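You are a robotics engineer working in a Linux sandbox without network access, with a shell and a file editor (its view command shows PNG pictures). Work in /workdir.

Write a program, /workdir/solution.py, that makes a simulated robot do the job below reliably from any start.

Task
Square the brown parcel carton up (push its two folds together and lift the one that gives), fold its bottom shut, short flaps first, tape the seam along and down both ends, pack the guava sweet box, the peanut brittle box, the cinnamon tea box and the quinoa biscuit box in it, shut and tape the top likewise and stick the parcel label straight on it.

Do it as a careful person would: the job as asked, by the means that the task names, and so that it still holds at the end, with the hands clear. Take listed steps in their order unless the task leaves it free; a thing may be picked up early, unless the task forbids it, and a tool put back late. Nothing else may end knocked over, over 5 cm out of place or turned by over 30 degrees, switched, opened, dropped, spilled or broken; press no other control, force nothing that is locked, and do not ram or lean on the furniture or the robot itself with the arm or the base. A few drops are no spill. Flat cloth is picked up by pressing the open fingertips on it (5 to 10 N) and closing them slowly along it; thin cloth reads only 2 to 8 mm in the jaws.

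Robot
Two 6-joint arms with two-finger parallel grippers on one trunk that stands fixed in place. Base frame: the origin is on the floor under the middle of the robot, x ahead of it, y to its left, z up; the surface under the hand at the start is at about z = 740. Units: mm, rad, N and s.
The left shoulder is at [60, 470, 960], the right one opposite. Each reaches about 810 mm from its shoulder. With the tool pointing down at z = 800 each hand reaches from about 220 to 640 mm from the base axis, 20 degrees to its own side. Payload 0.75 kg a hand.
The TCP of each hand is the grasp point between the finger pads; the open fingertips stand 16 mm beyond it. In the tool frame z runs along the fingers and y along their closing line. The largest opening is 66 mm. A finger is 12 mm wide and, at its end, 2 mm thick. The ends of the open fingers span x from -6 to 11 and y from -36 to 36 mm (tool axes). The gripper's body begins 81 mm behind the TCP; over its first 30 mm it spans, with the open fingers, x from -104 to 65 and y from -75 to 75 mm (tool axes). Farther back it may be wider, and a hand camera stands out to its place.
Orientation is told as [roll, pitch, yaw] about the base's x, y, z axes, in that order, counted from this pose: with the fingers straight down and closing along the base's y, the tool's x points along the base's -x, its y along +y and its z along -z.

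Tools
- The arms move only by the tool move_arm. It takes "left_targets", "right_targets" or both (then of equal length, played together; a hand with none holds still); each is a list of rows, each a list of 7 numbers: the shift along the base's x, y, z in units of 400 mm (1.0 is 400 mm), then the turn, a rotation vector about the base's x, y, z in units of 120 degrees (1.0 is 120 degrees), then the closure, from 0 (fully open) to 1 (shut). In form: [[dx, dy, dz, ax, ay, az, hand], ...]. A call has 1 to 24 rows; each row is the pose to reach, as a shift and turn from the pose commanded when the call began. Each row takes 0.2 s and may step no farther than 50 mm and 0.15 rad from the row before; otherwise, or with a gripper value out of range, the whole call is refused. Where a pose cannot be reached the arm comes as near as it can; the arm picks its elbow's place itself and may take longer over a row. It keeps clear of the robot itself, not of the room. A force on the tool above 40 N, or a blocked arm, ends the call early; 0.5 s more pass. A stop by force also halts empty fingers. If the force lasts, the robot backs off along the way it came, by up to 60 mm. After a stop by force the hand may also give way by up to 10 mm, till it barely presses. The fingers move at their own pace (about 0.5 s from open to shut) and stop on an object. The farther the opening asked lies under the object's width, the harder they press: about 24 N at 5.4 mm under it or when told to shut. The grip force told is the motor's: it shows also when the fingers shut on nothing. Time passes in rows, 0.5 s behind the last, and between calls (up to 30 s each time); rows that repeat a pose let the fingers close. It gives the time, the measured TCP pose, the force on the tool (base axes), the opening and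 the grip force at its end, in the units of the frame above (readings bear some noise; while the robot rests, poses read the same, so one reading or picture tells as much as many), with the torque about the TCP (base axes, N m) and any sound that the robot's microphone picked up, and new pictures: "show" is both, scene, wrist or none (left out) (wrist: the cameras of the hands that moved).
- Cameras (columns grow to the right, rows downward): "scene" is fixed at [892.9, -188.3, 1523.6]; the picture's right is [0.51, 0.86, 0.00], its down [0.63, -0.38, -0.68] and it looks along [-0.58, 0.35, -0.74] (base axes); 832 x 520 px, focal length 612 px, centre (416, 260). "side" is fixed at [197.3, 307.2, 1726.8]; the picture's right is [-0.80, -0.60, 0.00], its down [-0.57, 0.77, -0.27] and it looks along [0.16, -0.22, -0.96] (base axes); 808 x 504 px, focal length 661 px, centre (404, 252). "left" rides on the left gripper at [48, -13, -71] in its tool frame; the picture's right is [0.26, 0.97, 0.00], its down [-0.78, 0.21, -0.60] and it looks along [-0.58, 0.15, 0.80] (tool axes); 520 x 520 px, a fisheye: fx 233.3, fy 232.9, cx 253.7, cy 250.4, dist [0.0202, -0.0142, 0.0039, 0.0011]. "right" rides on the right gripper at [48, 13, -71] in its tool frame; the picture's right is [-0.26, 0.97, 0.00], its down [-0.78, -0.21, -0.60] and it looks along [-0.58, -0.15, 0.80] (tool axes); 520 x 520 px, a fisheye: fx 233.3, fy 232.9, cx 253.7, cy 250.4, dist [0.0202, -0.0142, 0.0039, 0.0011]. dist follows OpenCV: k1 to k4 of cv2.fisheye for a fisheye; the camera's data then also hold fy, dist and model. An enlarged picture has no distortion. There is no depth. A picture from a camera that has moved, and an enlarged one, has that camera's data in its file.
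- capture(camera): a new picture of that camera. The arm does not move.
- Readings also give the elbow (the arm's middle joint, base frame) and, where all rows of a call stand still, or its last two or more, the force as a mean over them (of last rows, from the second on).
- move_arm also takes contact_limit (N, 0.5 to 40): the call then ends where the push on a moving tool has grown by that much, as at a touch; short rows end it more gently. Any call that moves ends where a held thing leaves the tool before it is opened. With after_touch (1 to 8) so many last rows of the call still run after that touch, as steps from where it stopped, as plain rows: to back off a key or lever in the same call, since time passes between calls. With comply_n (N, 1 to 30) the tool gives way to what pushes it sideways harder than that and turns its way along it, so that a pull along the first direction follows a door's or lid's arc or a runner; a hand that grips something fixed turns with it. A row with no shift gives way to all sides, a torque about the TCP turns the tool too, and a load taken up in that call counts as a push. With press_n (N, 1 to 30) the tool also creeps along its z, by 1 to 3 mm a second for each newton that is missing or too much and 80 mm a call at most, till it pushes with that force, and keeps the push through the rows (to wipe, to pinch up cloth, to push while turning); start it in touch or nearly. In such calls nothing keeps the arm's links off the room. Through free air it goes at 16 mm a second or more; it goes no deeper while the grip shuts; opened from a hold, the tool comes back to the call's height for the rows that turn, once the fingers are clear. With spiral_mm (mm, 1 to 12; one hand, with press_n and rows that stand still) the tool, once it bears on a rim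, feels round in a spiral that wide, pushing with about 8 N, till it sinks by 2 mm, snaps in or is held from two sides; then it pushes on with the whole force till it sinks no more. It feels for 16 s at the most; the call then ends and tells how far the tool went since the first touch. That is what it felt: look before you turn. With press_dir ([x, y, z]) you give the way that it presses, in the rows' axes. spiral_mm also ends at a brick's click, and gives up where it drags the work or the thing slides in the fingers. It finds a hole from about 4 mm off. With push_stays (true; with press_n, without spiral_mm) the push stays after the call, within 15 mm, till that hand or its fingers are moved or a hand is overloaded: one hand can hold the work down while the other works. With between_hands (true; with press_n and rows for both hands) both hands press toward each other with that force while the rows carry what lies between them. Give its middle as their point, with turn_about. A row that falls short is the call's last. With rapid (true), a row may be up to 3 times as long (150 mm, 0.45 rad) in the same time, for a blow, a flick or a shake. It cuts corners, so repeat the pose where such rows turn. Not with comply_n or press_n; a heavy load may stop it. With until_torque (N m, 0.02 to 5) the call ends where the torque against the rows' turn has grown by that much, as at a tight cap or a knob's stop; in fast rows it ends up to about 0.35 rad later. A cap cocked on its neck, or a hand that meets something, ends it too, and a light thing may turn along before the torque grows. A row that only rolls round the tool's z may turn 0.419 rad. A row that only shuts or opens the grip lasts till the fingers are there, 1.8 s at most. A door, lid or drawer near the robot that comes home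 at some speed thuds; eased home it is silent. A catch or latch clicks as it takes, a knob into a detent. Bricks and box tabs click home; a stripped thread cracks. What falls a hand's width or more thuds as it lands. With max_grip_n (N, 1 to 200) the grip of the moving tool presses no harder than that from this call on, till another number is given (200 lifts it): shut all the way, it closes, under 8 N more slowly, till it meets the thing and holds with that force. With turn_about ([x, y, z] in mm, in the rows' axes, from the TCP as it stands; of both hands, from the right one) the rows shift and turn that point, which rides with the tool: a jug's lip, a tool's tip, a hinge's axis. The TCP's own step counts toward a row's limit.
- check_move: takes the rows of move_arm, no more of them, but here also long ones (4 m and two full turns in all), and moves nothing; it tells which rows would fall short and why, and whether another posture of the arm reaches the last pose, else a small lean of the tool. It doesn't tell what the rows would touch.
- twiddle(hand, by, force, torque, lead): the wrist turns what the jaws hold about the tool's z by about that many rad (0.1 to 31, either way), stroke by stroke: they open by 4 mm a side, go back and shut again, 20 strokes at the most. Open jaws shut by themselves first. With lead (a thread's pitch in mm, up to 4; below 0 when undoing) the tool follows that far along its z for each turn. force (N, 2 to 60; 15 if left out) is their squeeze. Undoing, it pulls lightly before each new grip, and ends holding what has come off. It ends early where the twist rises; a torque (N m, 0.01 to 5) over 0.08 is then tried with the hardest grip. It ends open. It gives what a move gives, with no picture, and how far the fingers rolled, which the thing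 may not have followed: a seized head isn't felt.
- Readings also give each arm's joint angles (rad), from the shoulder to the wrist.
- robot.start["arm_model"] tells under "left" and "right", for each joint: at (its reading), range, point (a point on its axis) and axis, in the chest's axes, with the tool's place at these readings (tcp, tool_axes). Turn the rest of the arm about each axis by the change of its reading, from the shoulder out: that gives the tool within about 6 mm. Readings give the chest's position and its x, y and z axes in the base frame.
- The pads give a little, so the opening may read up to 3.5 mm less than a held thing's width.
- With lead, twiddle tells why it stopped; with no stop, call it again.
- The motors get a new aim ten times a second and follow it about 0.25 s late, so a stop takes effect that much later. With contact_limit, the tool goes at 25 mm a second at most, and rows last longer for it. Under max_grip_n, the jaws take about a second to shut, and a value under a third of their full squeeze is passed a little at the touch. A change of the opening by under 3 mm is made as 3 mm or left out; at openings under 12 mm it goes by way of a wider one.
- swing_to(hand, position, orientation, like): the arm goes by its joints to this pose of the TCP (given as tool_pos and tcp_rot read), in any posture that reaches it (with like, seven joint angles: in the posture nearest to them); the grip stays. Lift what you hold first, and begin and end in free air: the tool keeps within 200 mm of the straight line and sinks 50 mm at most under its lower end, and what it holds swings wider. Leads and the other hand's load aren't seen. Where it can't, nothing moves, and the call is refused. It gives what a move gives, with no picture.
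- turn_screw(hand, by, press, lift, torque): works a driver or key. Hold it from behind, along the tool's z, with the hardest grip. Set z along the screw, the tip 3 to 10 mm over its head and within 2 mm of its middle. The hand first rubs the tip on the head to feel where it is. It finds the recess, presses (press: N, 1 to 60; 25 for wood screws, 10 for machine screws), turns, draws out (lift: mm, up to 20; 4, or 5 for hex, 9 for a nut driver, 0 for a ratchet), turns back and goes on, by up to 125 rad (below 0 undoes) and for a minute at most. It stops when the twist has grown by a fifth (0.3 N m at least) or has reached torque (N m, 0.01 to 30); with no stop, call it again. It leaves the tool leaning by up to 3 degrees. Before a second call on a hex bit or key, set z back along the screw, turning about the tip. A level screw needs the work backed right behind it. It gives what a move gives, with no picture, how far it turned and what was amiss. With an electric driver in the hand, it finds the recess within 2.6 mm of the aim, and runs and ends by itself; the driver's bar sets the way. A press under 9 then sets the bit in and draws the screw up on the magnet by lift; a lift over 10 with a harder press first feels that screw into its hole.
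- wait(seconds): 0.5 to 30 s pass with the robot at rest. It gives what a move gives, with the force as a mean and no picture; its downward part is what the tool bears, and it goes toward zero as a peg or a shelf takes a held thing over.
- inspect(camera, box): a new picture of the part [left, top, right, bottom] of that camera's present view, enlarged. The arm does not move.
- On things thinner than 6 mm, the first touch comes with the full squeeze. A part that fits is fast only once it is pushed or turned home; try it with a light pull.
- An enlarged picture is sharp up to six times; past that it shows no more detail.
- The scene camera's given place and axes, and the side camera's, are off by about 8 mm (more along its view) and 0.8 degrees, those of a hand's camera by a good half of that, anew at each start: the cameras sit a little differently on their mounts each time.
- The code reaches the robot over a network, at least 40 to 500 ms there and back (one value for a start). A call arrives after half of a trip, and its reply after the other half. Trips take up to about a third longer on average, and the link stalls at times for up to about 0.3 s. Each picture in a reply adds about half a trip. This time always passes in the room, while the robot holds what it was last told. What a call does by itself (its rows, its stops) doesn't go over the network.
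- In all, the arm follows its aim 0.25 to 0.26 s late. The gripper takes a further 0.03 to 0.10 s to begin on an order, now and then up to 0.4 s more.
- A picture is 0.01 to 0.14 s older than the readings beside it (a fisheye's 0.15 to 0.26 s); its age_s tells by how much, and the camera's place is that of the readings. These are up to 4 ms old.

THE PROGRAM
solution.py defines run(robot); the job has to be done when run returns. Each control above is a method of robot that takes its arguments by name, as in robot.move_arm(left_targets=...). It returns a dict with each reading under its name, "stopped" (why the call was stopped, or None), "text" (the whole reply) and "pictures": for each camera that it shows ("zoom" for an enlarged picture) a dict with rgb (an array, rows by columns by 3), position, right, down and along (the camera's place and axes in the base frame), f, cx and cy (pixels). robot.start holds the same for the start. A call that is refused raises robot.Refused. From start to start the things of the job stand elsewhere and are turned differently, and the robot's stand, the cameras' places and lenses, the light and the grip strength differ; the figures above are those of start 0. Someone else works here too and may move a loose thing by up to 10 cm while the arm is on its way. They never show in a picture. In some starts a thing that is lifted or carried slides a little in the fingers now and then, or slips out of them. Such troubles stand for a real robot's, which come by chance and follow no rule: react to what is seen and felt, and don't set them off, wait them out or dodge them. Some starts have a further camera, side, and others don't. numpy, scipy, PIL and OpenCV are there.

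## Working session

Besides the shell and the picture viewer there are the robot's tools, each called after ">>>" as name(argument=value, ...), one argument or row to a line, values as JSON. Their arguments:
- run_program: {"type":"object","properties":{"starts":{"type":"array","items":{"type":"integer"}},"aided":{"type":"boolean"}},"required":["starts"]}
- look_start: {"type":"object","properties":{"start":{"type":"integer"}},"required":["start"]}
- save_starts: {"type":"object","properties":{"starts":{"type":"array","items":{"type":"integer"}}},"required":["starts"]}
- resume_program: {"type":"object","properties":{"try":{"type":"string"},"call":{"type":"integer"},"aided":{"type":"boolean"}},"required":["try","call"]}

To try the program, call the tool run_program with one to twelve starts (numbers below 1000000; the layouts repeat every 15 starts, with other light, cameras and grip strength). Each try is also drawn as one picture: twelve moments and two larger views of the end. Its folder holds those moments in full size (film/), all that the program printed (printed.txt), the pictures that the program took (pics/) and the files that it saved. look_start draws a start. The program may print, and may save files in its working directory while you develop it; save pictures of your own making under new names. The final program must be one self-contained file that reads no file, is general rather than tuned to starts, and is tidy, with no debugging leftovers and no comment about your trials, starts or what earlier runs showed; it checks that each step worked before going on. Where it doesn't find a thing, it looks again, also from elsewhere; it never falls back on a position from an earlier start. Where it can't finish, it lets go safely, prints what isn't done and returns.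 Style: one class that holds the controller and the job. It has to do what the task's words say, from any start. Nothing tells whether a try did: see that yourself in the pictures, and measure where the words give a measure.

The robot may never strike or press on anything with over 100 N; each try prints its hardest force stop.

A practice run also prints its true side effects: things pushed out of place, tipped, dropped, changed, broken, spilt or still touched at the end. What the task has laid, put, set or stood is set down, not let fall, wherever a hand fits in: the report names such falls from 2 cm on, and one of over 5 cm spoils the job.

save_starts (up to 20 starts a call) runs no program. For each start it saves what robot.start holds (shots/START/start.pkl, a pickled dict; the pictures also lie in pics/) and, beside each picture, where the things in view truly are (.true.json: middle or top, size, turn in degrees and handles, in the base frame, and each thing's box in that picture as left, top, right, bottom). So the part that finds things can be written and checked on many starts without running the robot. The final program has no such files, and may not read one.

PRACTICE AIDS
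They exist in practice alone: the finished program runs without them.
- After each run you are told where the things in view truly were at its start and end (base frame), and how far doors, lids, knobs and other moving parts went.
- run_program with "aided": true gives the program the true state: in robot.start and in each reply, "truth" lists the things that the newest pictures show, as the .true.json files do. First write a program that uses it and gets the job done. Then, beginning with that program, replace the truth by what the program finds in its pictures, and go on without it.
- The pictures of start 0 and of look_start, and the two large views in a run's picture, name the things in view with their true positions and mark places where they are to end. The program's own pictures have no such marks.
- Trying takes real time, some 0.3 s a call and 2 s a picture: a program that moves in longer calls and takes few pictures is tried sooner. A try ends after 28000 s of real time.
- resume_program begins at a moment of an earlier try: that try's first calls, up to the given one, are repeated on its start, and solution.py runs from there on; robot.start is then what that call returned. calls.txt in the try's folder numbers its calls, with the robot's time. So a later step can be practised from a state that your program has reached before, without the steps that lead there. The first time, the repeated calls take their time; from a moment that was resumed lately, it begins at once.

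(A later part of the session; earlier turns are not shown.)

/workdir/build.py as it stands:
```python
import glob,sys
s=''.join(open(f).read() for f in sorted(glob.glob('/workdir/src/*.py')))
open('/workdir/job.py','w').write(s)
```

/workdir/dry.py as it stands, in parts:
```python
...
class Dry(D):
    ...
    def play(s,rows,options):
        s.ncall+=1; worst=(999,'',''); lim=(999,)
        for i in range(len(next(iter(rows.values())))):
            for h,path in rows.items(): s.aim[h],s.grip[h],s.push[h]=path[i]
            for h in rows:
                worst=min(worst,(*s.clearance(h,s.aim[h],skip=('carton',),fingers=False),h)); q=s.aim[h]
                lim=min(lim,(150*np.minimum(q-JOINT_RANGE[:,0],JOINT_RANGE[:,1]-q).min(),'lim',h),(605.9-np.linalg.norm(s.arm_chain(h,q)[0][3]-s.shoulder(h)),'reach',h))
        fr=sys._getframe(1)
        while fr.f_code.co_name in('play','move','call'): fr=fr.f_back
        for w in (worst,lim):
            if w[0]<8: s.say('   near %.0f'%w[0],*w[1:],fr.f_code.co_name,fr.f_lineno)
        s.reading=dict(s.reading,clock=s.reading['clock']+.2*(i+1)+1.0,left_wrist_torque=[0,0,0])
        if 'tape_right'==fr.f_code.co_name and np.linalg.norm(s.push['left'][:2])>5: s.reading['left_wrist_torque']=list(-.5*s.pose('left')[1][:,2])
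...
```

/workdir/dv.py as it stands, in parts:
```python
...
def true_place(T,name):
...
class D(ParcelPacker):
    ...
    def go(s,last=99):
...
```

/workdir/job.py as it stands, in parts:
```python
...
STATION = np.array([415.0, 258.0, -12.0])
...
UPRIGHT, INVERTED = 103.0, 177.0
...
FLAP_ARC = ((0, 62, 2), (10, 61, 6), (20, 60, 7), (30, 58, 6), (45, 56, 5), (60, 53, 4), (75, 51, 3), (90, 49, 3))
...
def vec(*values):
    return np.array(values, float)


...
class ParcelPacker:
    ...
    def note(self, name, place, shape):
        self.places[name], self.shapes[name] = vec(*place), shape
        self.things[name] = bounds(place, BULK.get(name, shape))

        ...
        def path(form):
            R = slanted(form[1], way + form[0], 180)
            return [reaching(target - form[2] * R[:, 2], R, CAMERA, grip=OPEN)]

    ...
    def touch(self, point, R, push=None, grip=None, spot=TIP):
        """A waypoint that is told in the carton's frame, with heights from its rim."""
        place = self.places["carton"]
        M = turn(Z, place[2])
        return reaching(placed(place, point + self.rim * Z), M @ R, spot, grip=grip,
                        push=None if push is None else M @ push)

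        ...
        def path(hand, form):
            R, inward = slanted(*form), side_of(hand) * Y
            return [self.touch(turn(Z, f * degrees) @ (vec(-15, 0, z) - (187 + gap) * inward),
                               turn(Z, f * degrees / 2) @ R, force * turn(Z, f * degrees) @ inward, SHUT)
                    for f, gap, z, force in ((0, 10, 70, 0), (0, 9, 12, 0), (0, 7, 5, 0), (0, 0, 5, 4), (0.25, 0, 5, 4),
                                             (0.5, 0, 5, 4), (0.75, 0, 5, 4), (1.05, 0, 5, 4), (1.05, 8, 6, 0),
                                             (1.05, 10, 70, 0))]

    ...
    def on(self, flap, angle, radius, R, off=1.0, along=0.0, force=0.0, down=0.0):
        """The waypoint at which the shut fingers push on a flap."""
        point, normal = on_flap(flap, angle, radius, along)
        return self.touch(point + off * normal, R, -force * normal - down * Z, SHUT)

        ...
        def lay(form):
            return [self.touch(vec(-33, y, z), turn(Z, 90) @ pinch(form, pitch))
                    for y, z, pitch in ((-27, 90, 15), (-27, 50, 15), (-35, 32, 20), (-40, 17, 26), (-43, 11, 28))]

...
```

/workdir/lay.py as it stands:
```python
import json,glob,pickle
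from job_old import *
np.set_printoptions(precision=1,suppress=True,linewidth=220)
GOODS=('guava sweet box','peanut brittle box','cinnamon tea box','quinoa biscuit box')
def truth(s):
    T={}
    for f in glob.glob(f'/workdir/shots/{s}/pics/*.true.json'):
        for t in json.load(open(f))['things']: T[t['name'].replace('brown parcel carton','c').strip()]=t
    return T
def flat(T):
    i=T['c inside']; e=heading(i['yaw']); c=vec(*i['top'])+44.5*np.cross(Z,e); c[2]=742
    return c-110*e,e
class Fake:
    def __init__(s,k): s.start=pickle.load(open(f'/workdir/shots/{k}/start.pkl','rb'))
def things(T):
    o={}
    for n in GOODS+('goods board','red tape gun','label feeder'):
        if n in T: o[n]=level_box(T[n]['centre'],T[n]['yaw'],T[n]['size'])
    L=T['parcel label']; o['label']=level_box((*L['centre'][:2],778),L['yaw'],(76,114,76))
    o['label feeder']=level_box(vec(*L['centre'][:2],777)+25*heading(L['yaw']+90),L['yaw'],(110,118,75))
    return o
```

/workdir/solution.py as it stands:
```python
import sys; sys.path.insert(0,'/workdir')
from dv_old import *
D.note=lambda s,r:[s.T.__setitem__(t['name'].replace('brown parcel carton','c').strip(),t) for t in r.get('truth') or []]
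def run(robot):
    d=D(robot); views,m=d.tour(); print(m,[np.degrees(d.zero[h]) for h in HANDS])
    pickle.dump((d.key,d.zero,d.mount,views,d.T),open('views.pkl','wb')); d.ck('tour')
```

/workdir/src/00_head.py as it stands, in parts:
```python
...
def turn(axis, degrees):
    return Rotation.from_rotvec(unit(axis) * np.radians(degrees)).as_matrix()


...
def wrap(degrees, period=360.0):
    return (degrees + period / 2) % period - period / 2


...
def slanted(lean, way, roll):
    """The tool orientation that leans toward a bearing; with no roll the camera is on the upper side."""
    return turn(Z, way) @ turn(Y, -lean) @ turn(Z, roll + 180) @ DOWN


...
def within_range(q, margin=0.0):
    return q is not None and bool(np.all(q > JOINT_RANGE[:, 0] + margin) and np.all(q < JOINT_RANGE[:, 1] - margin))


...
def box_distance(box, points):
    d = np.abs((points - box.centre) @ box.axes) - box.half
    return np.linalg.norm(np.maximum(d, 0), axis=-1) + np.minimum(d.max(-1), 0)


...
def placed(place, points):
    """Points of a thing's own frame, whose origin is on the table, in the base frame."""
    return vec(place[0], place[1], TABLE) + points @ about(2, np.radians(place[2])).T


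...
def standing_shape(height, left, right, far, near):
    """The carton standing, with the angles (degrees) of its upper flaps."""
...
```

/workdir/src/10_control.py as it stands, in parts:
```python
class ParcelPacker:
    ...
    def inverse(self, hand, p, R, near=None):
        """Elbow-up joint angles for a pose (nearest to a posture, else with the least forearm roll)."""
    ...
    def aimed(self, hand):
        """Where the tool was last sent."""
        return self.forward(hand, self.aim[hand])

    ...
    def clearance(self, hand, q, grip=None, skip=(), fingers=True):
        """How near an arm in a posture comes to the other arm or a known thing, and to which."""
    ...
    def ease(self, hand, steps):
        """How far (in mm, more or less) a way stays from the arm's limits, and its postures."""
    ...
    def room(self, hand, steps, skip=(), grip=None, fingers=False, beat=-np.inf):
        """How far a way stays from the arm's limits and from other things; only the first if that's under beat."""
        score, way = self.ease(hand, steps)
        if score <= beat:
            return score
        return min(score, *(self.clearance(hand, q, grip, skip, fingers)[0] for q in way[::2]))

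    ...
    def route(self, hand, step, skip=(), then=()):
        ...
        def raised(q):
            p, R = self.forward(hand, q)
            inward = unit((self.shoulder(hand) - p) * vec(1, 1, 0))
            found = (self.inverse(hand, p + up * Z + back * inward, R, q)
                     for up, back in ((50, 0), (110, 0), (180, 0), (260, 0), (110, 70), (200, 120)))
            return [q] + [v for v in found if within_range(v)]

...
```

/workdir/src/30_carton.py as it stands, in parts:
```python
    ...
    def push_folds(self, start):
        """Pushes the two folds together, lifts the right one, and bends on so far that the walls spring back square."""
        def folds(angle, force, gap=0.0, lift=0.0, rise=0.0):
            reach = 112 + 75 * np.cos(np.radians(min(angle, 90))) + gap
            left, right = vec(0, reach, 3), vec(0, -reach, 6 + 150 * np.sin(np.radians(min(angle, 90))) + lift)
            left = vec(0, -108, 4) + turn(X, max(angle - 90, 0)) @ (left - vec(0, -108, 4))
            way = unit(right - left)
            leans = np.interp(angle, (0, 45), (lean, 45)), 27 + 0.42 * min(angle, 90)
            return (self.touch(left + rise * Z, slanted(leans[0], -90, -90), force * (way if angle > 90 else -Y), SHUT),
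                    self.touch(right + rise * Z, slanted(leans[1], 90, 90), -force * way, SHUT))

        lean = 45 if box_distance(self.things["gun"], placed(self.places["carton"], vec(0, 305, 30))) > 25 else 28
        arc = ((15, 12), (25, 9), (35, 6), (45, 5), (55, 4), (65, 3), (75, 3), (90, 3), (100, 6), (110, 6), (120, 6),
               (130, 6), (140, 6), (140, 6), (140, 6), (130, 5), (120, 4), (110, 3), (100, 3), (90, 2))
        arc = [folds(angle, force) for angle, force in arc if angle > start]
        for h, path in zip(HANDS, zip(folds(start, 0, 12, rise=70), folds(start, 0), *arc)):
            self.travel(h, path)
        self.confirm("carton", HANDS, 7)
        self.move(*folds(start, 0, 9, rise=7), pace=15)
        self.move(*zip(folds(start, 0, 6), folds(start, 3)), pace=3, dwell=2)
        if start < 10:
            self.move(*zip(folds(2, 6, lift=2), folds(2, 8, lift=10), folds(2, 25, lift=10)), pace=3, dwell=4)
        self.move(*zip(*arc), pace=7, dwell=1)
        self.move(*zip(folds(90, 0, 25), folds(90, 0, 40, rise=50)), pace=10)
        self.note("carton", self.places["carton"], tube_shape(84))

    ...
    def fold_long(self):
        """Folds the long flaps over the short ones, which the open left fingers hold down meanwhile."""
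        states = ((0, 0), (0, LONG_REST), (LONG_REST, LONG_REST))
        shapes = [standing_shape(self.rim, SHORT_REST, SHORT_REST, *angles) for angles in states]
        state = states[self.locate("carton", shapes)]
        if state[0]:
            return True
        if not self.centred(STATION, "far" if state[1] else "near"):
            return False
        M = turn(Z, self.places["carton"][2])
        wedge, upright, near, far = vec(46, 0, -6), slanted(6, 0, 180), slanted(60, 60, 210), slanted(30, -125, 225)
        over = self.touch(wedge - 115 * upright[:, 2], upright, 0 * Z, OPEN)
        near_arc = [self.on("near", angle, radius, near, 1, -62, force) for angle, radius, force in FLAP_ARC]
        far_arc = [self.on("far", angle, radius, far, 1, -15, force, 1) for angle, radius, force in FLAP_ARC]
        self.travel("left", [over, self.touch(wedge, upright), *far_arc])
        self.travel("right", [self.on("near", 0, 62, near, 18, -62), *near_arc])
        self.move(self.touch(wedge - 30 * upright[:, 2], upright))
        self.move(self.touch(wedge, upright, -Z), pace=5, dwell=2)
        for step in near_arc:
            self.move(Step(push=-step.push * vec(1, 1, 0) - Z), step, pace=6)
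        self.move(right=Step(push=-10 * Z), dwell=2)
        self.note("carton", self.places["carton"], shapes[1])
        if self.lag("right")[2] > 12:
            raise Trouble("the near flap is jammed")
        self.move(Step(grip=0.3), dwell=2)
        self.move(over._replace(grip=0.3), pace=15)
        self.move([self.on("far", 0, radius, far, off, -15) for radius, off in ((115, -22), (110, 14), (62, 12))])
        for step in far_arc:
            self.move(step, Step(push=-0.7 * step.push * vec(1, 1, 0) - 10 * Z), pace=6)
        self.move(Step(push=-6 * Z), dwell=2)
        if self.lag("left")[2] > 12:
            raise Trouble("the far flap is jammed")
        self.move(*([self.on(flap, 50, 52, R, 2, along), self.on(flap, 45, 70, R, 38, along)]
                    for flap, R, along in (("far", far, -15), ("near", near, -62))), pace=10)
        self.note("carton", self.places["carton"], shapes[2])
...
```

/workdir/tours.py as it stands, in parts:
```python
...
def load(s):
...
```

View /workdir/start0/pics/000_scene.png

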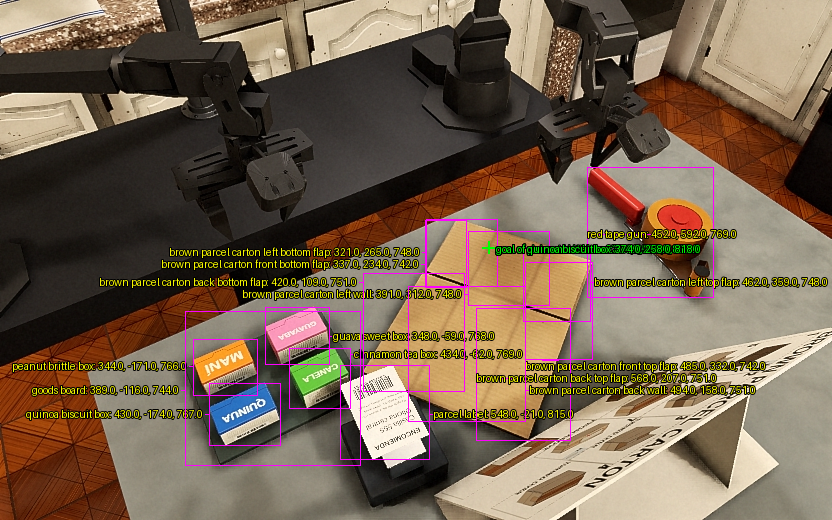

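```bash
cd /workdir; cat runs/028_start11/solution.py | head -60; python3 build.py && OMP_NUM_THREADS=1 python3 dry.py 11
```

```text
import sys; sys.path.insert(0,'/workdir')
from dv import *
def show(d,k,P,pic=True):
    d.rep(k)
    if pic: d.see(k,P,200,cams=['scene'])
def run(robot):
    d=D(robot,ck='027_start11/near')
    O,F,th=truth_frame(d); r=Rim(O,F); r.ang.update(left=90,right=90,near=90)
    arc=((0,62),(10,61),(20,60),(30,58),(45,56),(60,54),(75,52),(90,50)); al=62; RR=d.aimed('right')[1]
    al2=-15
    RL=choose(d,'left',[r.on('far',p,x,4,al2) for p,x in arc[::2]+arc[-1:]],[r.boxes(far=p) for p,x in arc[::2]+arc[-1:]],ok=lambda R:R[:,2]@r.b<-.3 and R[:,2]@r.a<-.1)
    d.move([at(r.on('far',0,115,-20,al2),RL,grip=1),at(r.on('far',0,110,16,al2),RL),at(r.on('far',0,62,14,al2),RL)])
    for (p,x),f in zip(arc,(2,6,7,6,5,4,3,3)):
        n=r.normal('far',p)
        d.move(at(r.on('far',p,x,3,al2),RL,push=-f*n-1*Z),Step(push=f*n*vec(1,1,0)*.7-10*Z),pace=6,dwell=1); show(d,f'f{p}',r.C,p in(20,45,90))
    d.ck('far')
    d.move(*([at(r.on(k,50,52,4,a),R_,push=0*Z),at(r.on(k,45,70,40,a),R_)] for k,a,R_ in(('far',al2,RL),('near',al,RR))),pace=10,dwell=2); show(d,'rel',r.C)
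    O,F,th=truth_frame(d); r=Rim(O,F); r.ang.update(left=90,right=90,near=50,far=50)
    for k in r.boxes(): d.things.pop(k,0)
    d.things['carton']=Box(O-12*F[:,2]*-1*0,F,vec(116,80,127))
    d.move(Step(d.aimed('left')[0]+vec(0,40,50)),Step(d.aimed('right')[0]+vec(-10,-50,30)))
    g=d.T['red tape gun']; u=heading(g['yaw']); v=np.cross(Z,u); G=vec(*g['centre']); P=G-50*u-13*v
    R=tool_axes(leaning(u,42),x=u)
    d.travel('left',Step(P+80*Z,R,grip=0.2)); d.move(Step(P,R),pace=12,dwell=2); show(d,'gun',P)
    d.move(Step(grip=1),dwell=4); d.move(Step(P+60*Z,R,push=3.5*Z),pace=10,dwell=2); show(d,'lift',P)
    d.gsign=1; c,Gt=gun_in_tool(d); print(c,Gt*100); d.r=r.__dict__
    d.ck('gun')
--- start 11
   0 == 0 find the things t=0/0
   1 == 1 square the carton t=3/0
  11    near -3 gun left push_folds 933
  12    near -10 gun left push_folds 934
  13    near -9 gun left push_folds 936
  14    near -18 gun left push_folds 937
  15    near 5 gun left push_folds 937
  21 == 2 stand it bottom up t=75/1
  36 == 3 fold the bottom's short flaps t=117/1
  47 == 4 crease the bottom's left flap t=153/1
  53 == 5 crease the bottom's right flap t=170/1
  59 == 6 fold the bottom's long flaps t=190/1
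  76 TROUBLE the left hand cannot reach [ 509.  227. 1042.] [('fold_long', 1106), ('move', 432), ('plan', 411)]
  76 FAILED fold the bottom's long flaps 
  76 END stage 6 t=223
```

```bash
cd /workdir; head -20 runs/028_start11/printed.txt; cat > /tmp/e.py <<'E'
import os; os.environ['DRY']='1'
import sys; sys.path.insert(0,'/workdir')
from dv import *
import lay
d=ParcelPacker(lay.Fake(11))
for rim in (INVERTED,UPRIGHT):
  d.rim=rim; d.note('carton',STATION,standing_shape(rim,73,73,0,0))
  up=slanted(6,0,180); wedge=vec(46,0,-6)
  over=d.touch(wedge-115*up[:,2],up)
  print('rim',rim,'over',d.ease('left',[over,d.touch(wedge,up)])[0])
  res=[]
  for lean,way,roll in product((15,22,30,38),(-160,-140,-125,-110),(180,200,225,250,270)):
    far=slanted(lean,way,roll)
    arc=[d.on('far',0,r,far,o,-15) for r,o in((100,-15),(96,12),(62,12))]+[d.on('far',a,r,far,1,-15) for a,r,f in FLAP_ARC]
    res.append((round(d.ease('left',[over,*arc])[0],1),lean,way,roll))
  print(sorted(res)[::-1][:25]); print([r for r in res if r[1:]==(30,-125,225)])
E
python3 /tmp/e.py
```

```text
   frame [430.5 202.5 866.4] a 94.0 h [   0.    0. -100.] wall 88.4 n 10 res 1.8
   choose left [  7.6  10.7  40.  240.  270. ]
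f0 #159 t=223/11 |l [515.6 198.1 989.6] e=[-1.2 -1.5 -3.2] er=[ 0.3  0.2 -0.5] F=[12.6 -3.6  2.3] w=0.0 |r [397.2 132.7 936.2] e=[-1.9  2.3  2.6] er=[ 0.6 -0.4  0.5] F=[ 0.9  5.5 17.8] w=0.0
f10 #160 t=224/13 |l [504.9 197.2 988.9] e=[-1.3 -1.6 -2.5] er=[ 0.2 -0.1 -0.5] F=[13.9 -2.4  1.1] w=0.0 |r [396.7 132.7 936.4] e=[-2.5  2.3  2.7] er=[ 0.4 -0.2  0.6] F=[-4.2  0.1 16.6] w=0.0
f20 #161 t=226/15 |l [495.5 196.8 986.7] e=[-0.7 -1.3 -1.5] er=[ 0.  -0.5 -0.4] F=[16.2 -4.5  3.2] w=0.0 |r [396.6 132.7 936.4] e=[-2.6  2.3  2.7] er=[ 0.4 -0.2  0.7] F=[-4.   0.1 18.9] w=0.0
f20: wall 88/88 bottom L90,R90,F90,B20 top L0,R-0,F2,B1 c [353.0, 199.0, 866.0] -86.0 90 in [429.0, 204.0, 911.0] -86.0
f30 #163 t=228/19 |l [486.9 196.6 982.5] e=[-0.6 -0.9  0. ] er=[ 0.2 -0.3 -0.3] F=[14.7 -3.7  4.7] w=0.0 |r [396.6 132.8 936.3] e=[-2.6  2.4  2.6] er=[ 0.4 -0.3  0.6] F=[-1.9  3.7 19. ] w=0.0
f45 #164 t=229/21 |l [476.2 195.9 975.2] e=[-0.2 -0.8  2.7] er=[ 0.1 -0.7 -0.4] F=[11.2 -3.2  6.5] w=0.0 |r [396.1 132.8 936.3] e=[-3.   2.4  2.6] er=[ 0.3 -0.2  0.3] F=[-4.3 -2.2 15.8] w=0.0
f45: wall 88/88 bottom L90,R90,F90,B44 top L0,R-0,F2,B1 c [352.0, 199.0, 866.0] -86.0 90 in [429.0, 204.0, 911.0] -86.0
f60 #166 t=231/25 |l [467.6 195.4 964.5] e=[-1.  -0.7  4.1] er=[ 0.1 -0.7 -0.4] F=[ 7.4 -1.6  7. ] w=0.0 |r [396.7 132.8 936.2] e=[-2.5  2.4  2.5] er=[ 0.5 -0.1  0.2] F=[-0.3  2.7 18.3] w=0.0
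f75 #167 t=233/27 |l [463.4 195.1 952.1] e=[-1.1 -0.8  4.9] er=[-0.  -0.3 -0.1] F=[ 4.1 -0.7  7.5] w=0.0 |r [397.1 132.8 936.2] e=[-2.1  2.4  2.5] er=[ 0.4 -0.2  0.4] F=[ 0.6  3.6 18. ] w=0.0
f90 #168 t=234/29 |l [463.  194.7 938.1] e=[-0.9 -1.2  4.3] er=[-0.2  0.3  0.1] F=[ 0.3  2.4 17.4] w=0.0 |r [397.8 132.9 936.2] e=[-1.3  2.5  2.5] er=[ 0.4 -0.5  0.5] F=[ 2.3  4.9 14.4] w=0.0
f90: wall 88/88 bottom L90,R90,F90,B90 top L0,R-0,F2,B1 c [354.0, 199.0, 866.0] -86.0 90 in [431.0, 204.0, 911.0] -86.0
CK far call 169
rel #170 t=238/33 |l [ 493.   197.7 1004.8] e=[ 0.4 -0.2 -3.7] er=[ 0.8  0.3 -0.4] F=[-8.5  3.1 -2. ] w=0.0 |r [ 374.2  129.2 1002.6] e=[ 0.5 -1.1 -5.9] er=[-0.6 -0.1  0.1] F=[ 1.   1.1 -3.2] w=0.0
rel: wall 90/90 bottom L87,R87,F52,B48 top L0,R-0,F2,B1 c [358.0, 201.0, 866.0] -88.0 90 in [435.0, 204.0, 911.0] -88.0
   frame [434.5 203.5 866.2] a 92.3 h [  -0.    -0.1 -100. ] wall 89.7 n 10 res 1.8
gun #178 t=256/47 |l [407.6 601.3 769.1] e=[1.3 0.9 0.1] er=[ 0.1 -0.1 -0.2] F=[-2.9 -2.4  2.9] w=52.6 |r [ 363.2   79.1 1035.3] e=[-0.5 -1.2 -3.3] er=[0. 0. 0.] F=[ 1.6  3.7 -0.1] w=0.0
gun: wall 90/90 bottom L87,R87,F52,B48 top L0,R-0,F0,B1 c [358.0, 201.0, 866.0] -88.0 90 in [435.0, 204.0, 911.0] -88.0
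lift #181 t=260/53 |l [404.8 601.7 825.2] e=[-1.6  1.2 -3.8] er=[-0.1  0.7  0.4] F=[ 1.5  1.6 -8.4] w=21.8 |r [ 363.1   79.  1036.3] e=[-0.6 -1.3 -2.3] er=[ 0.1 -0.1 -0. ] F=[ 1.6  4.  -0.2] w=0.0
rim 177.0 over 39.964949052319
[(np.float64(32.0), 15, -110, 180), (np.float64(31.7), 38, -110, 180), (np.float64(31.6), 22, -110, 180), (np.float64(31.4), 30, -110, 180), (np.float64(31.1), 15, -110, 200), (np.float64(30.8), 38, -110, 200), (np.float64(30.7), 22, -110, 200), (np.float64(30.5), 30, -110, 200), (np.float64(30.2), 15, -110, 225), (np.float64(29.8), 38, -110, 225), (np.float64(29.7), 22, -110, 225), (np.float64(29.5), 30, -110, 225), (np.float64(29.5), 15, -110, 250), (np.float64(29.4), 15, -110, 270), (np.float64(29.3), 38, -110, 250), (np.float64(29.1), 38, -110, 270), (np.float64(29.1), 22, -110, 250), (np.float64(28.9), 30, -110, 250), (np.float64(28.9), 22, -110, 270), (np.float64(28.8), 30, -110, 270), (np.float64(20.2), 15, -125, 180), (np.float64(19.3), 15, -125, 200), (np.float64(18.3), 15, -125, 225), (np.float64(17.5), 15, -125, 250), (np.float64(17.1), 15, -125, 270)]
[(np.float64(6.2), 30, -125, 225)]
rim 103.0 over 39.96030712994395
[(np.float64(39.7), 15, -110, 270), (np.float64(39.7), 15, -110, 250), (np.float64(39.7), 15, -110, 225), (np.float64(39.7), 15, -110, 200), (np.float64(39.7), 15, -110, 180), (np.float64(39.7), 15, -125, 270), (np.float64(39.7), 15, -125, 250), (np.float64(39.7), 15, -125, 225), (np.float64(39.7), 15, -125, 200), (np.float64(39.7), 15, -125, 180), (np.float64(39.6), 22, -110, 270), (np.float64(39.6), 22, -110, 250), (np.float64(39.6), 22, -110, 225), (np.float64(39.6), 22, -110, 200), (np.float64(39.6), 22, -110, 180), (np.float64(39.6), 22, -125, 225), (np.float64(39.6), 22, -125, 200), (np.float64(39.6), 22, -125, 180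), (np.float64(39.5), 30, -110, 270), (np.float64(39.5), 30, -110, 250), (np.float64(39.5), 30, -110, 225), (np.float64(39.5), 30, -110, 200), (np.float64(39.5), 30, -110, 180), (np.float64(39.3), 38, -110, 270), (np.float64(39.3), 38, -110, 250)]
[(np.float64(32.0), 30, -125, 225)]
```

```bash
cd /workdir; python3 - <<'E'
import re
f='src/30_carton.py'; s=open(f).read()
s=s.replace("leans = np.interp(angle, (0, 45), (lean, 45)), 27 + 0.42 * min(angle, 90)","leans = np.interp(angle, (25, 80), (26, 45)), 27 + 0.42 * min(angle, 90)")
s=s.replace("""        lean = 45 if box_distance(self.things["gun"], placed(self.places["carton"], vec(0, 305, 30))) > 25 else 28
""","")
s=s.replace("""        M = turn(Z, self.places["carton"][2])
        wedge, upright, near, far = vec(46, 0, -6), slanted(6, 0, 180), slanted(60, 60, 210), slanted(30, -125, 225)
""","""        wedge, upright, near, far = vec(46, 0, -6), slanted(6, 0, 180), slanted(60, 60, 210), slanted(38, -114, 225)
""")
s=s.replace("((115, -22), (110, 14), (62, 12))","((100, -15), (96, 12), (62, 12))")
open(f,'w').write(s)
E
python3 build.py && OMP_NUM_THREADS=1 python3 dry.py 11
```

```text
--- start 11
   0 == 0 find the things t=0/0
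   1 == 1 square the carton t=3/0
  11    near 2 gun left push_folds 932
  12    near -5 gun left push_folds 933
  13    near -4 gun left push_folds 935
  14    near -4 gun left push_folds 936
  21 == 2 stand it bottom up t=75/1
  36 == 3 fold the bottom's short flaps t=117/1
  47 == 4 crease the bottom's left flap t=153/1
  53 == 5 crease the bottom's right flap t=170/1
  59 == 6 fold the bottom's long flaps t=190/2
  89 == 7 tape the bottom t=250/2
  95    near -20 gun left take_gun 1146
  96    near -20 gun left grasp 19
  97    near -21 table left take_gun 1152
 138    near 3 table left put_gun_back 1156
 139    near -31 table left put_gun_back 1157
 147 == 8 lay it on its side t=454/3
 163 == 9 stand it upright t=504/4
 176 TROUBLE the left hand finds no free way to [ 369.  351. 1083.] [('<lambda>', 1422), ('stand_up', 943), ('locate', 799)]
 176 FAILED stand it upright 
 176 END stage 9 t=538
```

```bash
cd /workdir; cat > /tmp/e.py <<'E'
import sys; sys.path.insert(0,'/workdir')
from dry import *
class Dbg(Dry):
    def route(s,hand,step,skip=(),then=()):
        try: return super().route(hand,step,skip,then)
        except Trouble:
            way=s.ease(hand,[step,*then])[1]
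            print('start',s.aim[hand]*57.3,s.aimed(hand)[0],s.clearance(hand,s.aim[hand],0),'goal',way[0]*57.3,s.clearance(hand,way[0],0))
            p,R=s.aimed(hand); print(R*100)
            for up in(10,20,50,110,180):
                q=s.inverse(hand,p+up*Z,R,s.aim[hand]); print(up,q*57.3,within_range(q),s.clearance(hand,q,0))
            raise
k=int(sys.argv[1])
f=(glob.glob(f'/workdir/runs/054_start{k}/views.pkl')+glob.glob(f'/workdir/runs/011_start{k}/views.pkl'))[0]
R=lay.Fake(k); R.Refused=KeyError; d=Dbg(R); d.T0=pickle.load(open(f,'rb'))[4]; d.rng=np.random.default_rng(k); d.go()
E
OMP_NUM_THREADS=1 python3 /tmp/e.py 11 | tail -14; cat runs/049_start11/solution.py
```

```text
  96    near -20 gun left grasp 19
  97    near -21 table left take_gun 1152
 138    near 3 table left put_gun_back 1156
 139    near -31 table left put_gun_back 1157
 147 == 8 lay it on its side t=454/3
 163 == 9 stand it upright t=504/3
start [ 39.   36.9  61.7 149.  -97.8 -62.8] [491.6 252.3 955.6] (np.float64(20.276900340321262), 'carton') goal [ 21.  -21.3 110.7  -0.   65.6  -0. ] (np.float64(147.1650608810921), 'carton')
[[-17.  -97.8  11.9]
 [-80.1  20.8  56.1]
 [-57.4  -0.  -81.9]]
10 [ 39.   36.6  60.3 148.8 -99.2 -63.7] True (np.float64(30.27690034032149), 'carton')
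20 [  39.    36.3   58.9  148.7 -100.7  -64.6] True (np.float64(40.276900340321475), 'carton')
50 [  39.    36.    53.7  148.  -105.3  -67.5] False (np.float64(68.179613045172), 'background')
110 [  39.    38.4   37.9  145.2 -116.6  -75.5] False (np.float64(68.179613045172), 'background')
import sys; sys.path.insert(0,'/workdir')
from dv import *
def run(robot):
    d=D(robot,ck='048_start11/gunback'); O,F,th=truth_frame(d); r=Rim(O,F)
    for k,t in d.T.items():
        if k.endswith(' box') or 'feeder' in k: d.things[k]=level_box(t['centre'],t['yaw'],t['size'])
    d.things['gun']=level_box((450,610,769),-14,(300,130,56)); d.things['carton']=Box(O+38*F[:,2],F,vec(114,79,90))
    def one(h,form,c,a,th,gap=0,f=0,grip=None):
        roll,lam=form; M=turn(a,th); x=turn(a,th+roll)@-Z; H=c+M@(15*Z-44*np.cross(a,Z))
        n=a*side_of(h); z=n*np.cos(np.radians(lam))-x*np.sin(np.radians(lam))
        return at(H-n*(114+gap+6*np.sin(np.radians(abs(lam)))),tool_axes(z,x=x),vec(0,0,16),push=f*n,grip=grip)
    goal=vec(420,262,819); f=9; a=r.a; keys=[(O+30*Z,a,0,30,0,.3),(O,a,0),(O+15*Z,a,0,0,f)]
    for t in np.linspace(0,1,7)[1:]:
        c=O*(1-t)+goal*t; c[2]=755+126.5*np.cos(t*np.pi/2)+79*np.sin(t*np.pi/2); keys.append((c,a,90*t,0,f))
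    keys+=[(goal,a,90),(goal+20*Z,a,90,30)]; form={}
    for h in HANDS:
        forms=[(roll,lam) for lam in (0,12) for roll in range(-45,315,30)]; paths=[[one(h,fm,*k) for k in keys] for fm in forms]
        p=d.choose(h,paths,skip=('carton',),grip=.3); form[h]=forms[[x is p for x in paths].index(True)]; print(h,form[h],d.ease(h,p)[0])
        d.travel(h,p[0],then=p[1:])
    pair=lambda *k:[one(h,form[h],*k) for h in HANDS]; W=[pair(*k) for k in keys[2:-2]]
    d.things.pop('carton')
    d.move(*pair(O,a,0,8),pace=15,dwell=1); d.move(*pair(O,a,0,0,f),pace=3,dwell=2); d.rep('hug'); d.ck('hug')
    d.move(*W[0],pace=6,dwell=1); d.rep('lift'); truth_frame(d)
    d.move(*zip(*W[1:]),pace=12,spin=.08,dwell=1); d.rep('round'); truth_frame(d)
    d.move(*pair(goal-2*Z,a,90,0,f),pace=5,dwell=1); d.rep('down')
    d.move(*pair(goal,a,90,3,0),pace=3,dwell=1); d.move(*pair(goal+20*Z,a,90,30,0),pace=15)
    if DRY: d.frame=goal,turn(a,90)@F,90
    O,F,th=truth_frame(d); d.ck('side')
    d.things['carton']=Box(O+38*F[:,2],F,vec(114,79,90))
    d.travel('right',Step(vec(300,-150,1000),DOWN))
    h=-F[:,2]; P=O+77*Z-(126.5-55)*h; z=turn(Z,25)@h; R=tool_axes(z,y=Z)
    a=unit(np.cross(Z,h)); F=np.stack([a,np.cross(h,a),h],1)
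    d.travel('left',at(P-75*z+22*Z,R,grip=0)); d.things.pop('carton')
    d.move([at(P-30*z+22*Z,R),at(P,R)],pace=15,dwell=2); d.move(Step(grip=1),dwell=4); d.rep('pinch',['left'])
    p0,R0=d.aimed('left')
    def carry(O2,F2):
        M=F2@F.T; return Step(O2+M@(p0-O),M@R0)
    a=heading(85); G=np.stack([a,np.cross(-Z,a),-Z],1); goal=vec(410,330,792.5); w=rotvec(G@F.T)
    d.move(carry(O+25*Z,F),pace=10,dwell=1)
    d.move([carry(O*(1-f)+goal*f+Z*(25+25*np.sin(np.pi*f)**.7),from_rotvec(w*f)@F) for f in(.15,.3,.5,.7,.85,.999)],pace=20,dwell=2); truth_frame(d)
    d.move(carry(goal-1*Z,G),pace=5,dwell=2); d.rep('set',['left'])
    d.move(Step(grip=0.6),dwell=3); d.move(Step(d.aimed('left')[0]-90*d.aimed('left')[1][:,2])); truth_frame(d); d.ck('stand')
    for k,t in d.T.items():
        if k.endswith(' box') or 'feeder' in k or 'label' in k or 'board' in k: print(k,t['centre'],t['yaw'],t['size'])Traceback (most recent call last):
  File "/tmp/e.py", line 5, in route
    try: return super().route(hand,step,skip,then)
                ~~~~~~~~~~~~~^^^^^^^^^^^^^^^^^^^^^
  File "/workdir/job.py", line 576, in route
    raise Trouble(f"the {hand} hand finds no free way to {np.round(step.p)}")
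RuntimeError: the left hand finds no free way to [ 369.  351. 1083.]

During handling of the above exception, another exception occurred:

Traceback (most recent call last):
  File "/tmp/e.py", line 15, in <module>
    R=lay.Fake(k); R.Refused=KeyError; d=Dbg(R); d.T0=pickle.load(open(f,'rb'))[4]; d.rng=np.random.default_rng(k); d.go()
                                                                                                                    ~~~~^^
  File "/workdir/dv.py", line 87, in go
    s.until(step,tries); s.stage+=1
    ~~~~~~~^^^^^^^^^^^^
  File "/workdir/job.py", line 1405, in until
    if step():
       ~~~~^^
  File "/workdir/job.py", line 1422, in <lambda>
    ("stand it upright", lambda: self.stand_up(tube_shape(90, 179.0), UPRIGHT, PACKING), 5),
                                 ~~~~~~~~~~~~~^^^^^^^^^^^^^^^^^^^^^^^^^^^^^^^^^^^^^^^^^
  File "/workdir/job.py", line 943, in stand_up
    if self.locate("carton", [lying, standing]) == 1:
       ~~~~~~~~~~~^^^^^^^^^^^^^^^^^^^^^^^^^^^^^
  File "/workdir/job.py", line 799, in locate
    self.watch(h, target, near + 2 * abs(swing), bearing(target - self.shoulder(h)) + swing)
    ~~~~~~~~~~^^^^^^^^^^^^^^^^^^^^^^^^^^^^^^^^^^^^^^^^^^^^^^^^^^^^^^^^^^^^^^^^^^^^^^^^^^^^^^
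  File "/workdir/job.py", line 792, in watch
    self.travel(hand, path(self.choose(hand, path, forms, enough=25.0, grip=OPEN, fingers=True)))
    ~~~~~~~~~~~^^^^^^^^^^^^^^^^^^^^^^^^^^^^^^^^^^^^^^^^^^^^^^^^^^^^^^^^^^^^^^^^^^^^^^^^^^^^^^^^^^
  File "/workdir/job.py", line 582, in travel
    self.move(**{hand: self.route(hand, steps[0], skip, steps[1:])}, dwell=2)
                       ~~~~~~~~~~^^^^^^^^^^^^^^^^^^^^^^^^^^^^^^^^^
  File "/tmp/e.py", line 11, in route
    q=s.inverse(hand,p+up*Z,R,s.aim[hand]); print(up,q*57.3,within_range(q),s.clearance(hand,q,0))
                                                     ~^~~~~
TypeError: unsupported operand type(s) for *: 'NoneType' and 'float'
```

```bash
cd /workdir; cat > /tmp/e.py <<'E'
import sys; sys.path.insert(0,'/workdir')
from dry import *
class Dbg(Dry):
    def play(s,rows,o):
        super().play(rows,o)
        fr=sys._getframe(1)
        while fr.f_code.co_name in('play','move','call'): fr=fr.f_back
        if s.stage>=8:
          for h in rows: print(s.ncall,fr.f_code.co_name,h,s.aimed(h)[0],100*s.aimed(h)[1][:,2],s.aim[h]*57.3)
k=int(sys.argv[1])
f=(glob.glob(f'/workdir/runs/054_start{k}/views.pkl')+glob.glob(f'/workdir/runs/011_start{k}/views.pkl'))[0]
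R=lay.Fake(k); R.Refused=KeyError; d=Dbg(R); d.T0=pickle.load(open(f,'rb'))[4]; d.rng=np.random.default_rng(k); d.go()
E
OMP_NUM_THREADS=1 python3 /tmp/e.py 11 | tail -42
```

```text
 147 == 8 lay it on its side t=454/3
148 travel left [ 358.9  291.5 1083.2] [ 36.3 -21.7 -90.6] [ 30.8 -18.  107.9  -0.   65.1   0. ]
149 travel right [ 334.6   93.1 1016.6] [ 35.9  73.6 -57.4] [64.  23.4 82.2  0.  19.4 -0. ]
150 travel left [368.2 340.6 992. ] [-39.5 -54.5 -74. ] [  3.    9.3 101.5  34.5  94.5 -84.2]
151 travel left [405.2 423.7 911.5] [-20.8 -97.8  -0. ] [ -21.1   39.6  104.2   62.3  108.9 -163.4]
152 travel right [338.7 110.6 911.5] [20.8 97.8  0. ] [ 58.4  44.1  93.9 -25.6 -50.9 -28.1]
153 tip_over left [400.7 402.1 881.5] [-20.8 -97.8  -0. ] [ -18.5   43.1  105.9   63.3  105.2 -167.6]
153 tip_over right [343.3 132.2 881.5] [20.8 97.8  0. ] [ 59.3  51.   86.6 -24.7 -50.2 -28.6]
154 tip_over left [399.  394.3 881.5] [-20.8 -97.8   0. ] [ -17.5   42.7  106.9   64.   104.4 -168. ]
154 tip_over right [344.9 140.  881.5] [20.8 97.8 -0. ] [ 59.6  52.   84.2 -24.8 -48.9 -28.1]
155 tip_over left [399.  394.3 896.5] [-20.8 -97.8  -0. ] [ -17.5   40.3  107.6   64.4  105.2 -166.3]
155 tip_over right [344.9 140.  896.5] [20.8 97.8  0. ] [ 59.6  49.9  84.9 -25.3 -47.7 -27.3]
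156 tip_over left [424.8 388.8 939.6] [-20.8 -97.8   0. ] [ -15.7   36.3  102.8   68.4  107.7 -108.8]
156 tip_over right [370.7 134.5 939.6] [20.8 97.8  0. ] [ 56.7  45.6  83.2 -32.  -43.5  28.1]
157 tip_over left [456.7 382.  878. ] [-20.8 -97.8  -0. ] [-13.8  48.8  92.8  69.3 105.7 -69.5]
157 tip_over right [402.6 127.7 878. ] [20.8 97.8  0. ] [ 53.2  55.6  76.9 -34.4 -48.   69.7]
158 tip_over left [456.7 382.  861. ] [-20.8 -97.8  -0. ] [-13.8  51.3  91.9  68.9 105.1 -71. ]
158 tip_over right [402.6 127.7 861. ] [20.8 97.8 -0. ] [ 53.2  58.   75.8 -33.8 -49.1  68.6]
159 tip_over left [457.3 385.  863. ] [-20.8 -97.8  -0. ] [-14.1  51.2  91.6  68.7 105.5 -70.7]
159 tip_over right [402.  124.8 863. ] [20.8 97.8  0. ] [ 53.   57.3  76.9 -33.7 -49.4  68.5]
160 tip_over left [462.9 411.4 883. ] [-20.8 -97.8  -0. ] [-17.1  49.7  89.1  67.3 108.7 -67.6]
160 tip_over right [396.4  98.4 883. ] [20.8 97.8 -0. ] [ 51.7  51.   85.9 -34.1 -52.3  67.5]
161 travel left [ 374.4  313.3 1001.4] [-34.2 -60.7 -71.7] [  5.3   8.4 101.8  39.5  91.2 -30.2]
162 travel left [ 323.8  301.  1072.7] [ 35.6 -22.8 -90.6] [ 32.7 -24.7 115.4   0.   64.3  -0. ]
163 travel right [ 305.9   97.4 1006.1] [ 32.6  75.2 -57.4] [66.6 22.5 85.7  0.  16.8 -0. ]
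 163 == 9 stand it upright t=504/4
164 travel left [ 323.8  301.  1072.7] [ 35.6 -22.8 -90.6] [ 32.7 -24.7 115.4  -0.   64.3  -0. ]
165 travel right [ 305.9   97.4 1006.1] [ 32.6  75.2 -57.4] [66.6 22.5 85.7  0.  16.8 -0. ]
166 travel right [ 398.8 -207.  1059.4] [ 31.6  24.5 -91.7] [37.8 -1.9 95.6  0.  62.7  9.3]
167 travel right [ 300. -400. 1100.] [   0.    0. -100.] [ 16.3 -20.2 103.    0.   97.2  16.3]
168 travel left [ 348.3   75.5 1034.7] [ 76.6 -57.5 -28.8] [ 64.2   0.4 123.5  61.8 -29.9  34.6]
169 travel left [255.5 238.1 917. ] [92.1 39.1  0. ] [ 87.9  28.7 129.  109.4 -97.8  69. ]
170 stand_up left [329.2 269.4 895. ] [92.1 39.1 -0. ] [ 73.   31.8 132.2  95.8 -91.7  74.1]
171 grasp left [329.2 269.4 895. ] [92.1 39.1 -0. ] [ 73.   31.8 132.2  95.8 -91.7  74.1]
172 stand_up left [329.2 269.4 920. ] [92.1 39.1  0. ] [ 73.   26.6 133.2  95.6 -92.1  69.9]
173 stand_up left [502.9 305.6 896.8] [ 11.9  56.1 -81.9] [ 33.4  35.5  75.9 147.5 -84.1 -60.7]
174 stand_up left [502.9 305.6 877.8] [ 11.9  56.1 -81.9] [ 33.4  37.   77.  147.4 -81.8 -59.2]
175 release left [502.9 305.6 877.8] [ 11.9  56.1 -81.9] [ 33.4  37.   77.  147.4 -81.8 -59.2]
176 stand_up left [491.6 252.3 955.6] [ 11.9  56.1 -81.9] [ 39.   36.9  61.7 149.  -97.8 -62.8]
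 176 TROUBLE the left hand finds no free way to [ 369.  351. 1083.] [('<lambda>', 1422), ('stand_up', 943), ('locate', 799)]
 176 FAILED stand it upright 
 176 END stage 9 t=538
```

```bash
cd /workdir; python3 - <<'E'
f='src/10_control.py'; s=open(f).read()
s=s.replace("""            found = (self.inverse(hand, p + up * Z + back * inward, R, q)
                     for up, back in ((50, 0), (110, 0), (180, 0), (260, 0), (110, 70), (200, 120)))
""","""            found = [self.inverse(hand, p + up * Z + back * inward, R, q)
                     for up, back in ((50, 0), (110, 0), (180, 0), (260, 0), (110, 70), (200, 120))]
            found += [q - vec(0, lift, 0, 0, 0, 0) for lift in (0.3, 0.6)]
""")
open(f,'w').write(s)
E
python3 build.py && OMP_NUM_THREADS=1 python3 dry.py 11 | tail -42
```

```text
  96    near -20 gun left grasp 19
  97    near -21 table left take_gun 1153
 138    near 3 table left put_gun_back 1157
 139    near -31 table left put_gun_back 1158
 147 == 8 lay it on its side t=453/3
 163 == 9 stand it upright t=503/4
 180 == 10 pack the guava sweet box t=554/4
 190    near 2 board left carry 1280
 194    near 2 table left carry 1283
 196 == 11 pack the peanut brittle box t=602/4
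 206    near 1 board right carry 1280
 209    near -3 table right carry 1282
 210    near -16 table right carry 1283
 223    near 1 table left carry 1280
 227    near -1 table left carry 1283
 229 == 12 pack the cinnamon tea box t=704/5
 238    near -7 label right carry 1274
 239    near 1 label right grasp 19
 240    near 3 board right carry 1280
 243    near 0 table right carry 1282
 244    near -13 table right carry 1283
 256    near 3 table left carry 1280
 259    near 3 table left carry 1283
 261 == 13 pack the quinoa biscuit box t=798/6
 271    near 1 board right carry 1280
 274    near -2 table right carry 1282
 275    near -15 table right carry 1283
 288    near 1 table left carry 1280
 292    near -0 table left carry 1283
 294 == 14 fold the top's short flaps t=899/7
 314 == 15 crease the top's left flap t=963/7
 320 == 16 crease the top's right flap t=979/7
 326 == 17 fold the top's long flaps t=999/8
 356 == 18 tape the top t=1059/8
 362    near -20 gun left take_gun 1147
 363    near -20 gun left grasp 19
 364    near -21 table left take_gun 1153
 404    near 3 table left put_gun_back 1157
 405    near -31 table left put_gun_back 1158
 413 == 19 stick the label on t=1262/9
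 447 END stage 20 t=1355
```

```bash
cd /workdir; sed -i 's/for q in way\[::2\]))/for q in way[::-2]))/' src/10_control.py; python3 - <<'E'
f='dry.py'; s=open(f).read()
s=s.replace("if w[0]<8: s.say","if w[0]<8 and not (w[1] in('table','board') and len(s.load[w[2]])) and not (w[1]=='gun' and fr.f_code.co_name in('take_gun','grasp','release')): s.say")
open(f,'w').write(s)
E
python3 build.py && time OMP_NUM_THREADS=1 python3 dry.py > /tmp/dry.txt; grep -E "^---|TROUBLE|END" /tmp/dry.txt | cut -c1-200; grep near /tmp/dry.txt | awk '{k=$4" "$5" "$6" "$7; n[k]++; if(!(k in m)||$3<m[k])m[k]=$3} END{for(k in n)print k,n[k],m[k]}' | sort
```

```text
--- start 0
 461 END stage 20 t=1395
--- start 1
 231 TROUBLE neither hand can take the cinnamon tea box [('<lambda>', 1424), ('pack', 1302), ('hand_over', 1323)]
 231 END stage 12 t=713
--- start 2
 233 TROUBLE neither hand can take the cinnamon tea box [('<lambda>', 1424), ('pack', 1302), ('hand_over', 1323)]
 233 END stage 12 t=717
--- start 3
  92 TROUBLE the left hand cannot reach [522. 567. 849.] [('tape', 1189), ('take_gun', 1145), ('travel', 583)]
  92 END stage 7 t=257
--- start 4
 444 END stage 20 t=1356
--- start 5
  10 TROUBLE the right hand has no room for its next move [('square', 876), ('swivel', 908), ('choose', 540)]
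  10 END stage 1 t=35
--- start 6
 479 END stage 20 t=1468
--- start 7
 476 END stage 20 t=1435
--- start 8
 481 END stage 20 t=1449
--- start 9
 446 END stage 20 t=1332
--- start 10
 136 TROUBLE the left hand cannot reach [514. 575. 969.] [('tape', 1196), ('put_gun_back', 1156), ('travel', 583)]
 136 END stage 7 t=412
--- start 11
 234 TROUBLE neither hand can take the cinnamon tea box [('<lambda>', 1424), ('pack', 1302), ('hand_over', 1323)]
 234 END stage 12 t=721
--- start 12
  92 TROUBLE the left hand cannot reach [475. 567. 849.] [('tape', 1189), ('take_gun', 1145), ('travel', 583)]
  92 END stage 7 t=257
--- start 13
 149 TROUBLE the left hand cannot reach [474. 528. 969.] [('tape', 1196), ('put_gun_back', 1156), ('travel', 583)]
 149 END stage 7 t=455
--- start 14
 446 END stage 20 t=1353
background left drag 891 2 -26
background left put_gun_back 1157 2 -38
background left put_gun_back 1158 2 -38
background left take_gun 1153 2 -38
background left travel 583 6 -39
board right swivel 912 1 6
cinnamon tea box right 1 1
gun left push_folds 933 13 -26
gun left push_folds 934 14 -29
gun left push_folds 936 14 -22
gun left push_folds 937 31 -37
gun left push_folds 938 12 -39
gun left tip_over 1000 9 2
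gun left travel 583 3 5
label right carry 1274 2 3
label right grasp 19 1 6
lim right push_folds 934 2 5
lim right push_folds 936 2 6
lim right swivel 912 1 6
reach left carry 1280 1 8
reach left travel 583 1 8
stand right swivel 912 2 3
real	0m53.624s
user	1m37.448s
sys	0m0.283s
```

```bash
cd /workdir; cat > /tmp/l.py <<'E'
import sys; sys.path.insert(0,'/workdir')
from dry import *
for k in range(15):
    f=(glob.glob(f'/workdir/runs/054_start{k}/views.pkl')+glob.glob(f'/workdir/runs/011_start{k}/views.pkl'))[0]
    T=pickle.load(open(f,'rb'))[4]
    o=[]
    for n in ['carton','gun','label',*GOODS]:
        p=true_place(T,n); p[2]=wrap(p[2],180 if n!='gun' else 360); o.append('%s %3.0f %4.0f %3.0f'%(n[:2],*p))
    pl=[t for n,t in T.items() if 'plac' in n or 'sign' in n or 'card' in n.split()]
    print('%2d'%k,' | '.join(o))
print([n for n in T if not n.startswith('c ')])
E
python3 /tmp/l.py; cat lay.py | head -40
```

```text
 0 ca 452  220  34 | gu 365  578  -2 | la 548  -21  -6 | gu 348  -59  88 | pe 344 -171  88 | ci 434  -62  88 | qu 430 -174  88
 1 ca 450  282  -1 | gu 393  602   8 | la 562    5 -12 | gu 366    4  76 | pe 340 -105  76 | ci 450  -17  76 | qu 424 -126  76
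 2 ca 382  232  -4 | gu 363  558   1 | la 536  -27  -1 | gu 353  -47  89 | pe 352 -159  89 | ci 439  -47  89 | qu 438 -159  89
 3 ca 479  175 -12 | gu 487  559  13 | la 618  -75 -27 | gu 401 -147 -88 | pe 405 -259 -88 | ci 487 -143 -88 | qu 491 -255 -88
 4 ca 461  252 -19 | gu 416  596   3 | la 576    3   8 | gu 361  -20 -84 | pe 372 -132 -84 | ci 446  -12 -84 | qu 457 -123 -84
 5 ca 452  313  17 | gu 357  637   5 | la 544   32  13 | gu 405 -127  81 | pe 423  -16  81 | ci 320 -113  81 | qu 338   -3  81
 6 ca 406  255  31 | gu 380  562   3 | la 529  -78   0 | gu 309 -248  11 | pe 419 -227  11 | ci 293 -163  11 | qu 403 -142  11
 7 ca 422  207  38 | gu 352  563   0 | la 526  -71   9 | gu 370 -262  72 | pe 404 -155  72 | ci 288 -236  72 | qu 322 -129  72
 8 ca 486  204 -30 | gu 451  516  14 | la 646  -82   2 | gu 429  -81  69 | pe 389 -186  69 | ci 509 -112  69 | qu 469 -217  69
 9 ca 471  184   4 | gu 417  528  -6 | la 584  -68   0 | gu 451 -200  86 | pe 459  -88  86 | ci 365 -193  86 | qu 373  -81  86
10 ca 535  229  -6 | gu 480  564  19 | la 624  -91  16 | gu 415  -50 -85 | pe 425 -162 -85 | ci 501  -43 -85 | qu 510 -154 -85
11 ca 375  219   2 | gu 370  605 -14 | la 533  -31 -20 | gu 328  -54 -89 | pe 331 -166 -89 | ci 414  -52 -89 | qu 417 -164 -89
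12 ca 519  242  -7 | gu 440  559  13 | la 650  -76  15 | gu 505 -161 -76 | pe 478  -52 -76 | ci 421 -181 -76 | qu 395  -72 -76
13 ca 452  161 -25 | gu 439  520  12 | la 593 -101   6 | gu 447 -311  88 | pe 451 -199  88 | ci 361 -308  88 | qu 365 -196  88
14 ca 430  189   2 | gu 388  549   4 | la 597  -66  23 | gu 429 -196 -85 | pe 419  -84 -85 | ci 343 -203 -85 | qu 333  -92 -85
['c', 'guava sweet box', 'peanut brittle box', 'cinnamon tea box', 'quinoa biscuit box', 'parcel label', 'goods board', 'red tape gun', 'label feeder']
import json,glob,pickle
from job_old import *
np.set_printoptions(precision=1,suppress=True,linewidth=220)
GOODS=('guava sweet box','peanut brittle box','cinnamon tea box','quinoa biscuit box')
def truth(s):
    T={}
    for f in glob.glob(f'/workdir/shots/{s}/pics/*.true.json'):
        for t in json.load(open(f))['things']: T[t['name'].replace('brown parcel carton','c').strip()]=t
    return T
def flat(T):
    i=T['c inside']; e=heading(i['yaw']); c=vec(*i['top'])+44.5*np.cross(Z,e); c[2]=742
    return c-110*e,e
class Fake:
    def __init__(s,k): s.start=pickle.load(open(f'/workdir/shots/{k}/start.pkl','rb'))
def things(T):
    o={}
    for n in GOODS+('goods board','red tape gun','label feeder'):
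        if n in T: o[n]=level_box(T[n]['centre'],T[n]['yaw'],T[n]['size'])
    L=T['parcel label']; o['label']=level_box((*L['centre'][:2],778),L['yaw'],(76,114,76))
    o['label feeder']=level_box(vec(*L['centre'][:2],777)+25*heading(L['yaw']+90),L['yaw'],(110,118,75))
    return o
```

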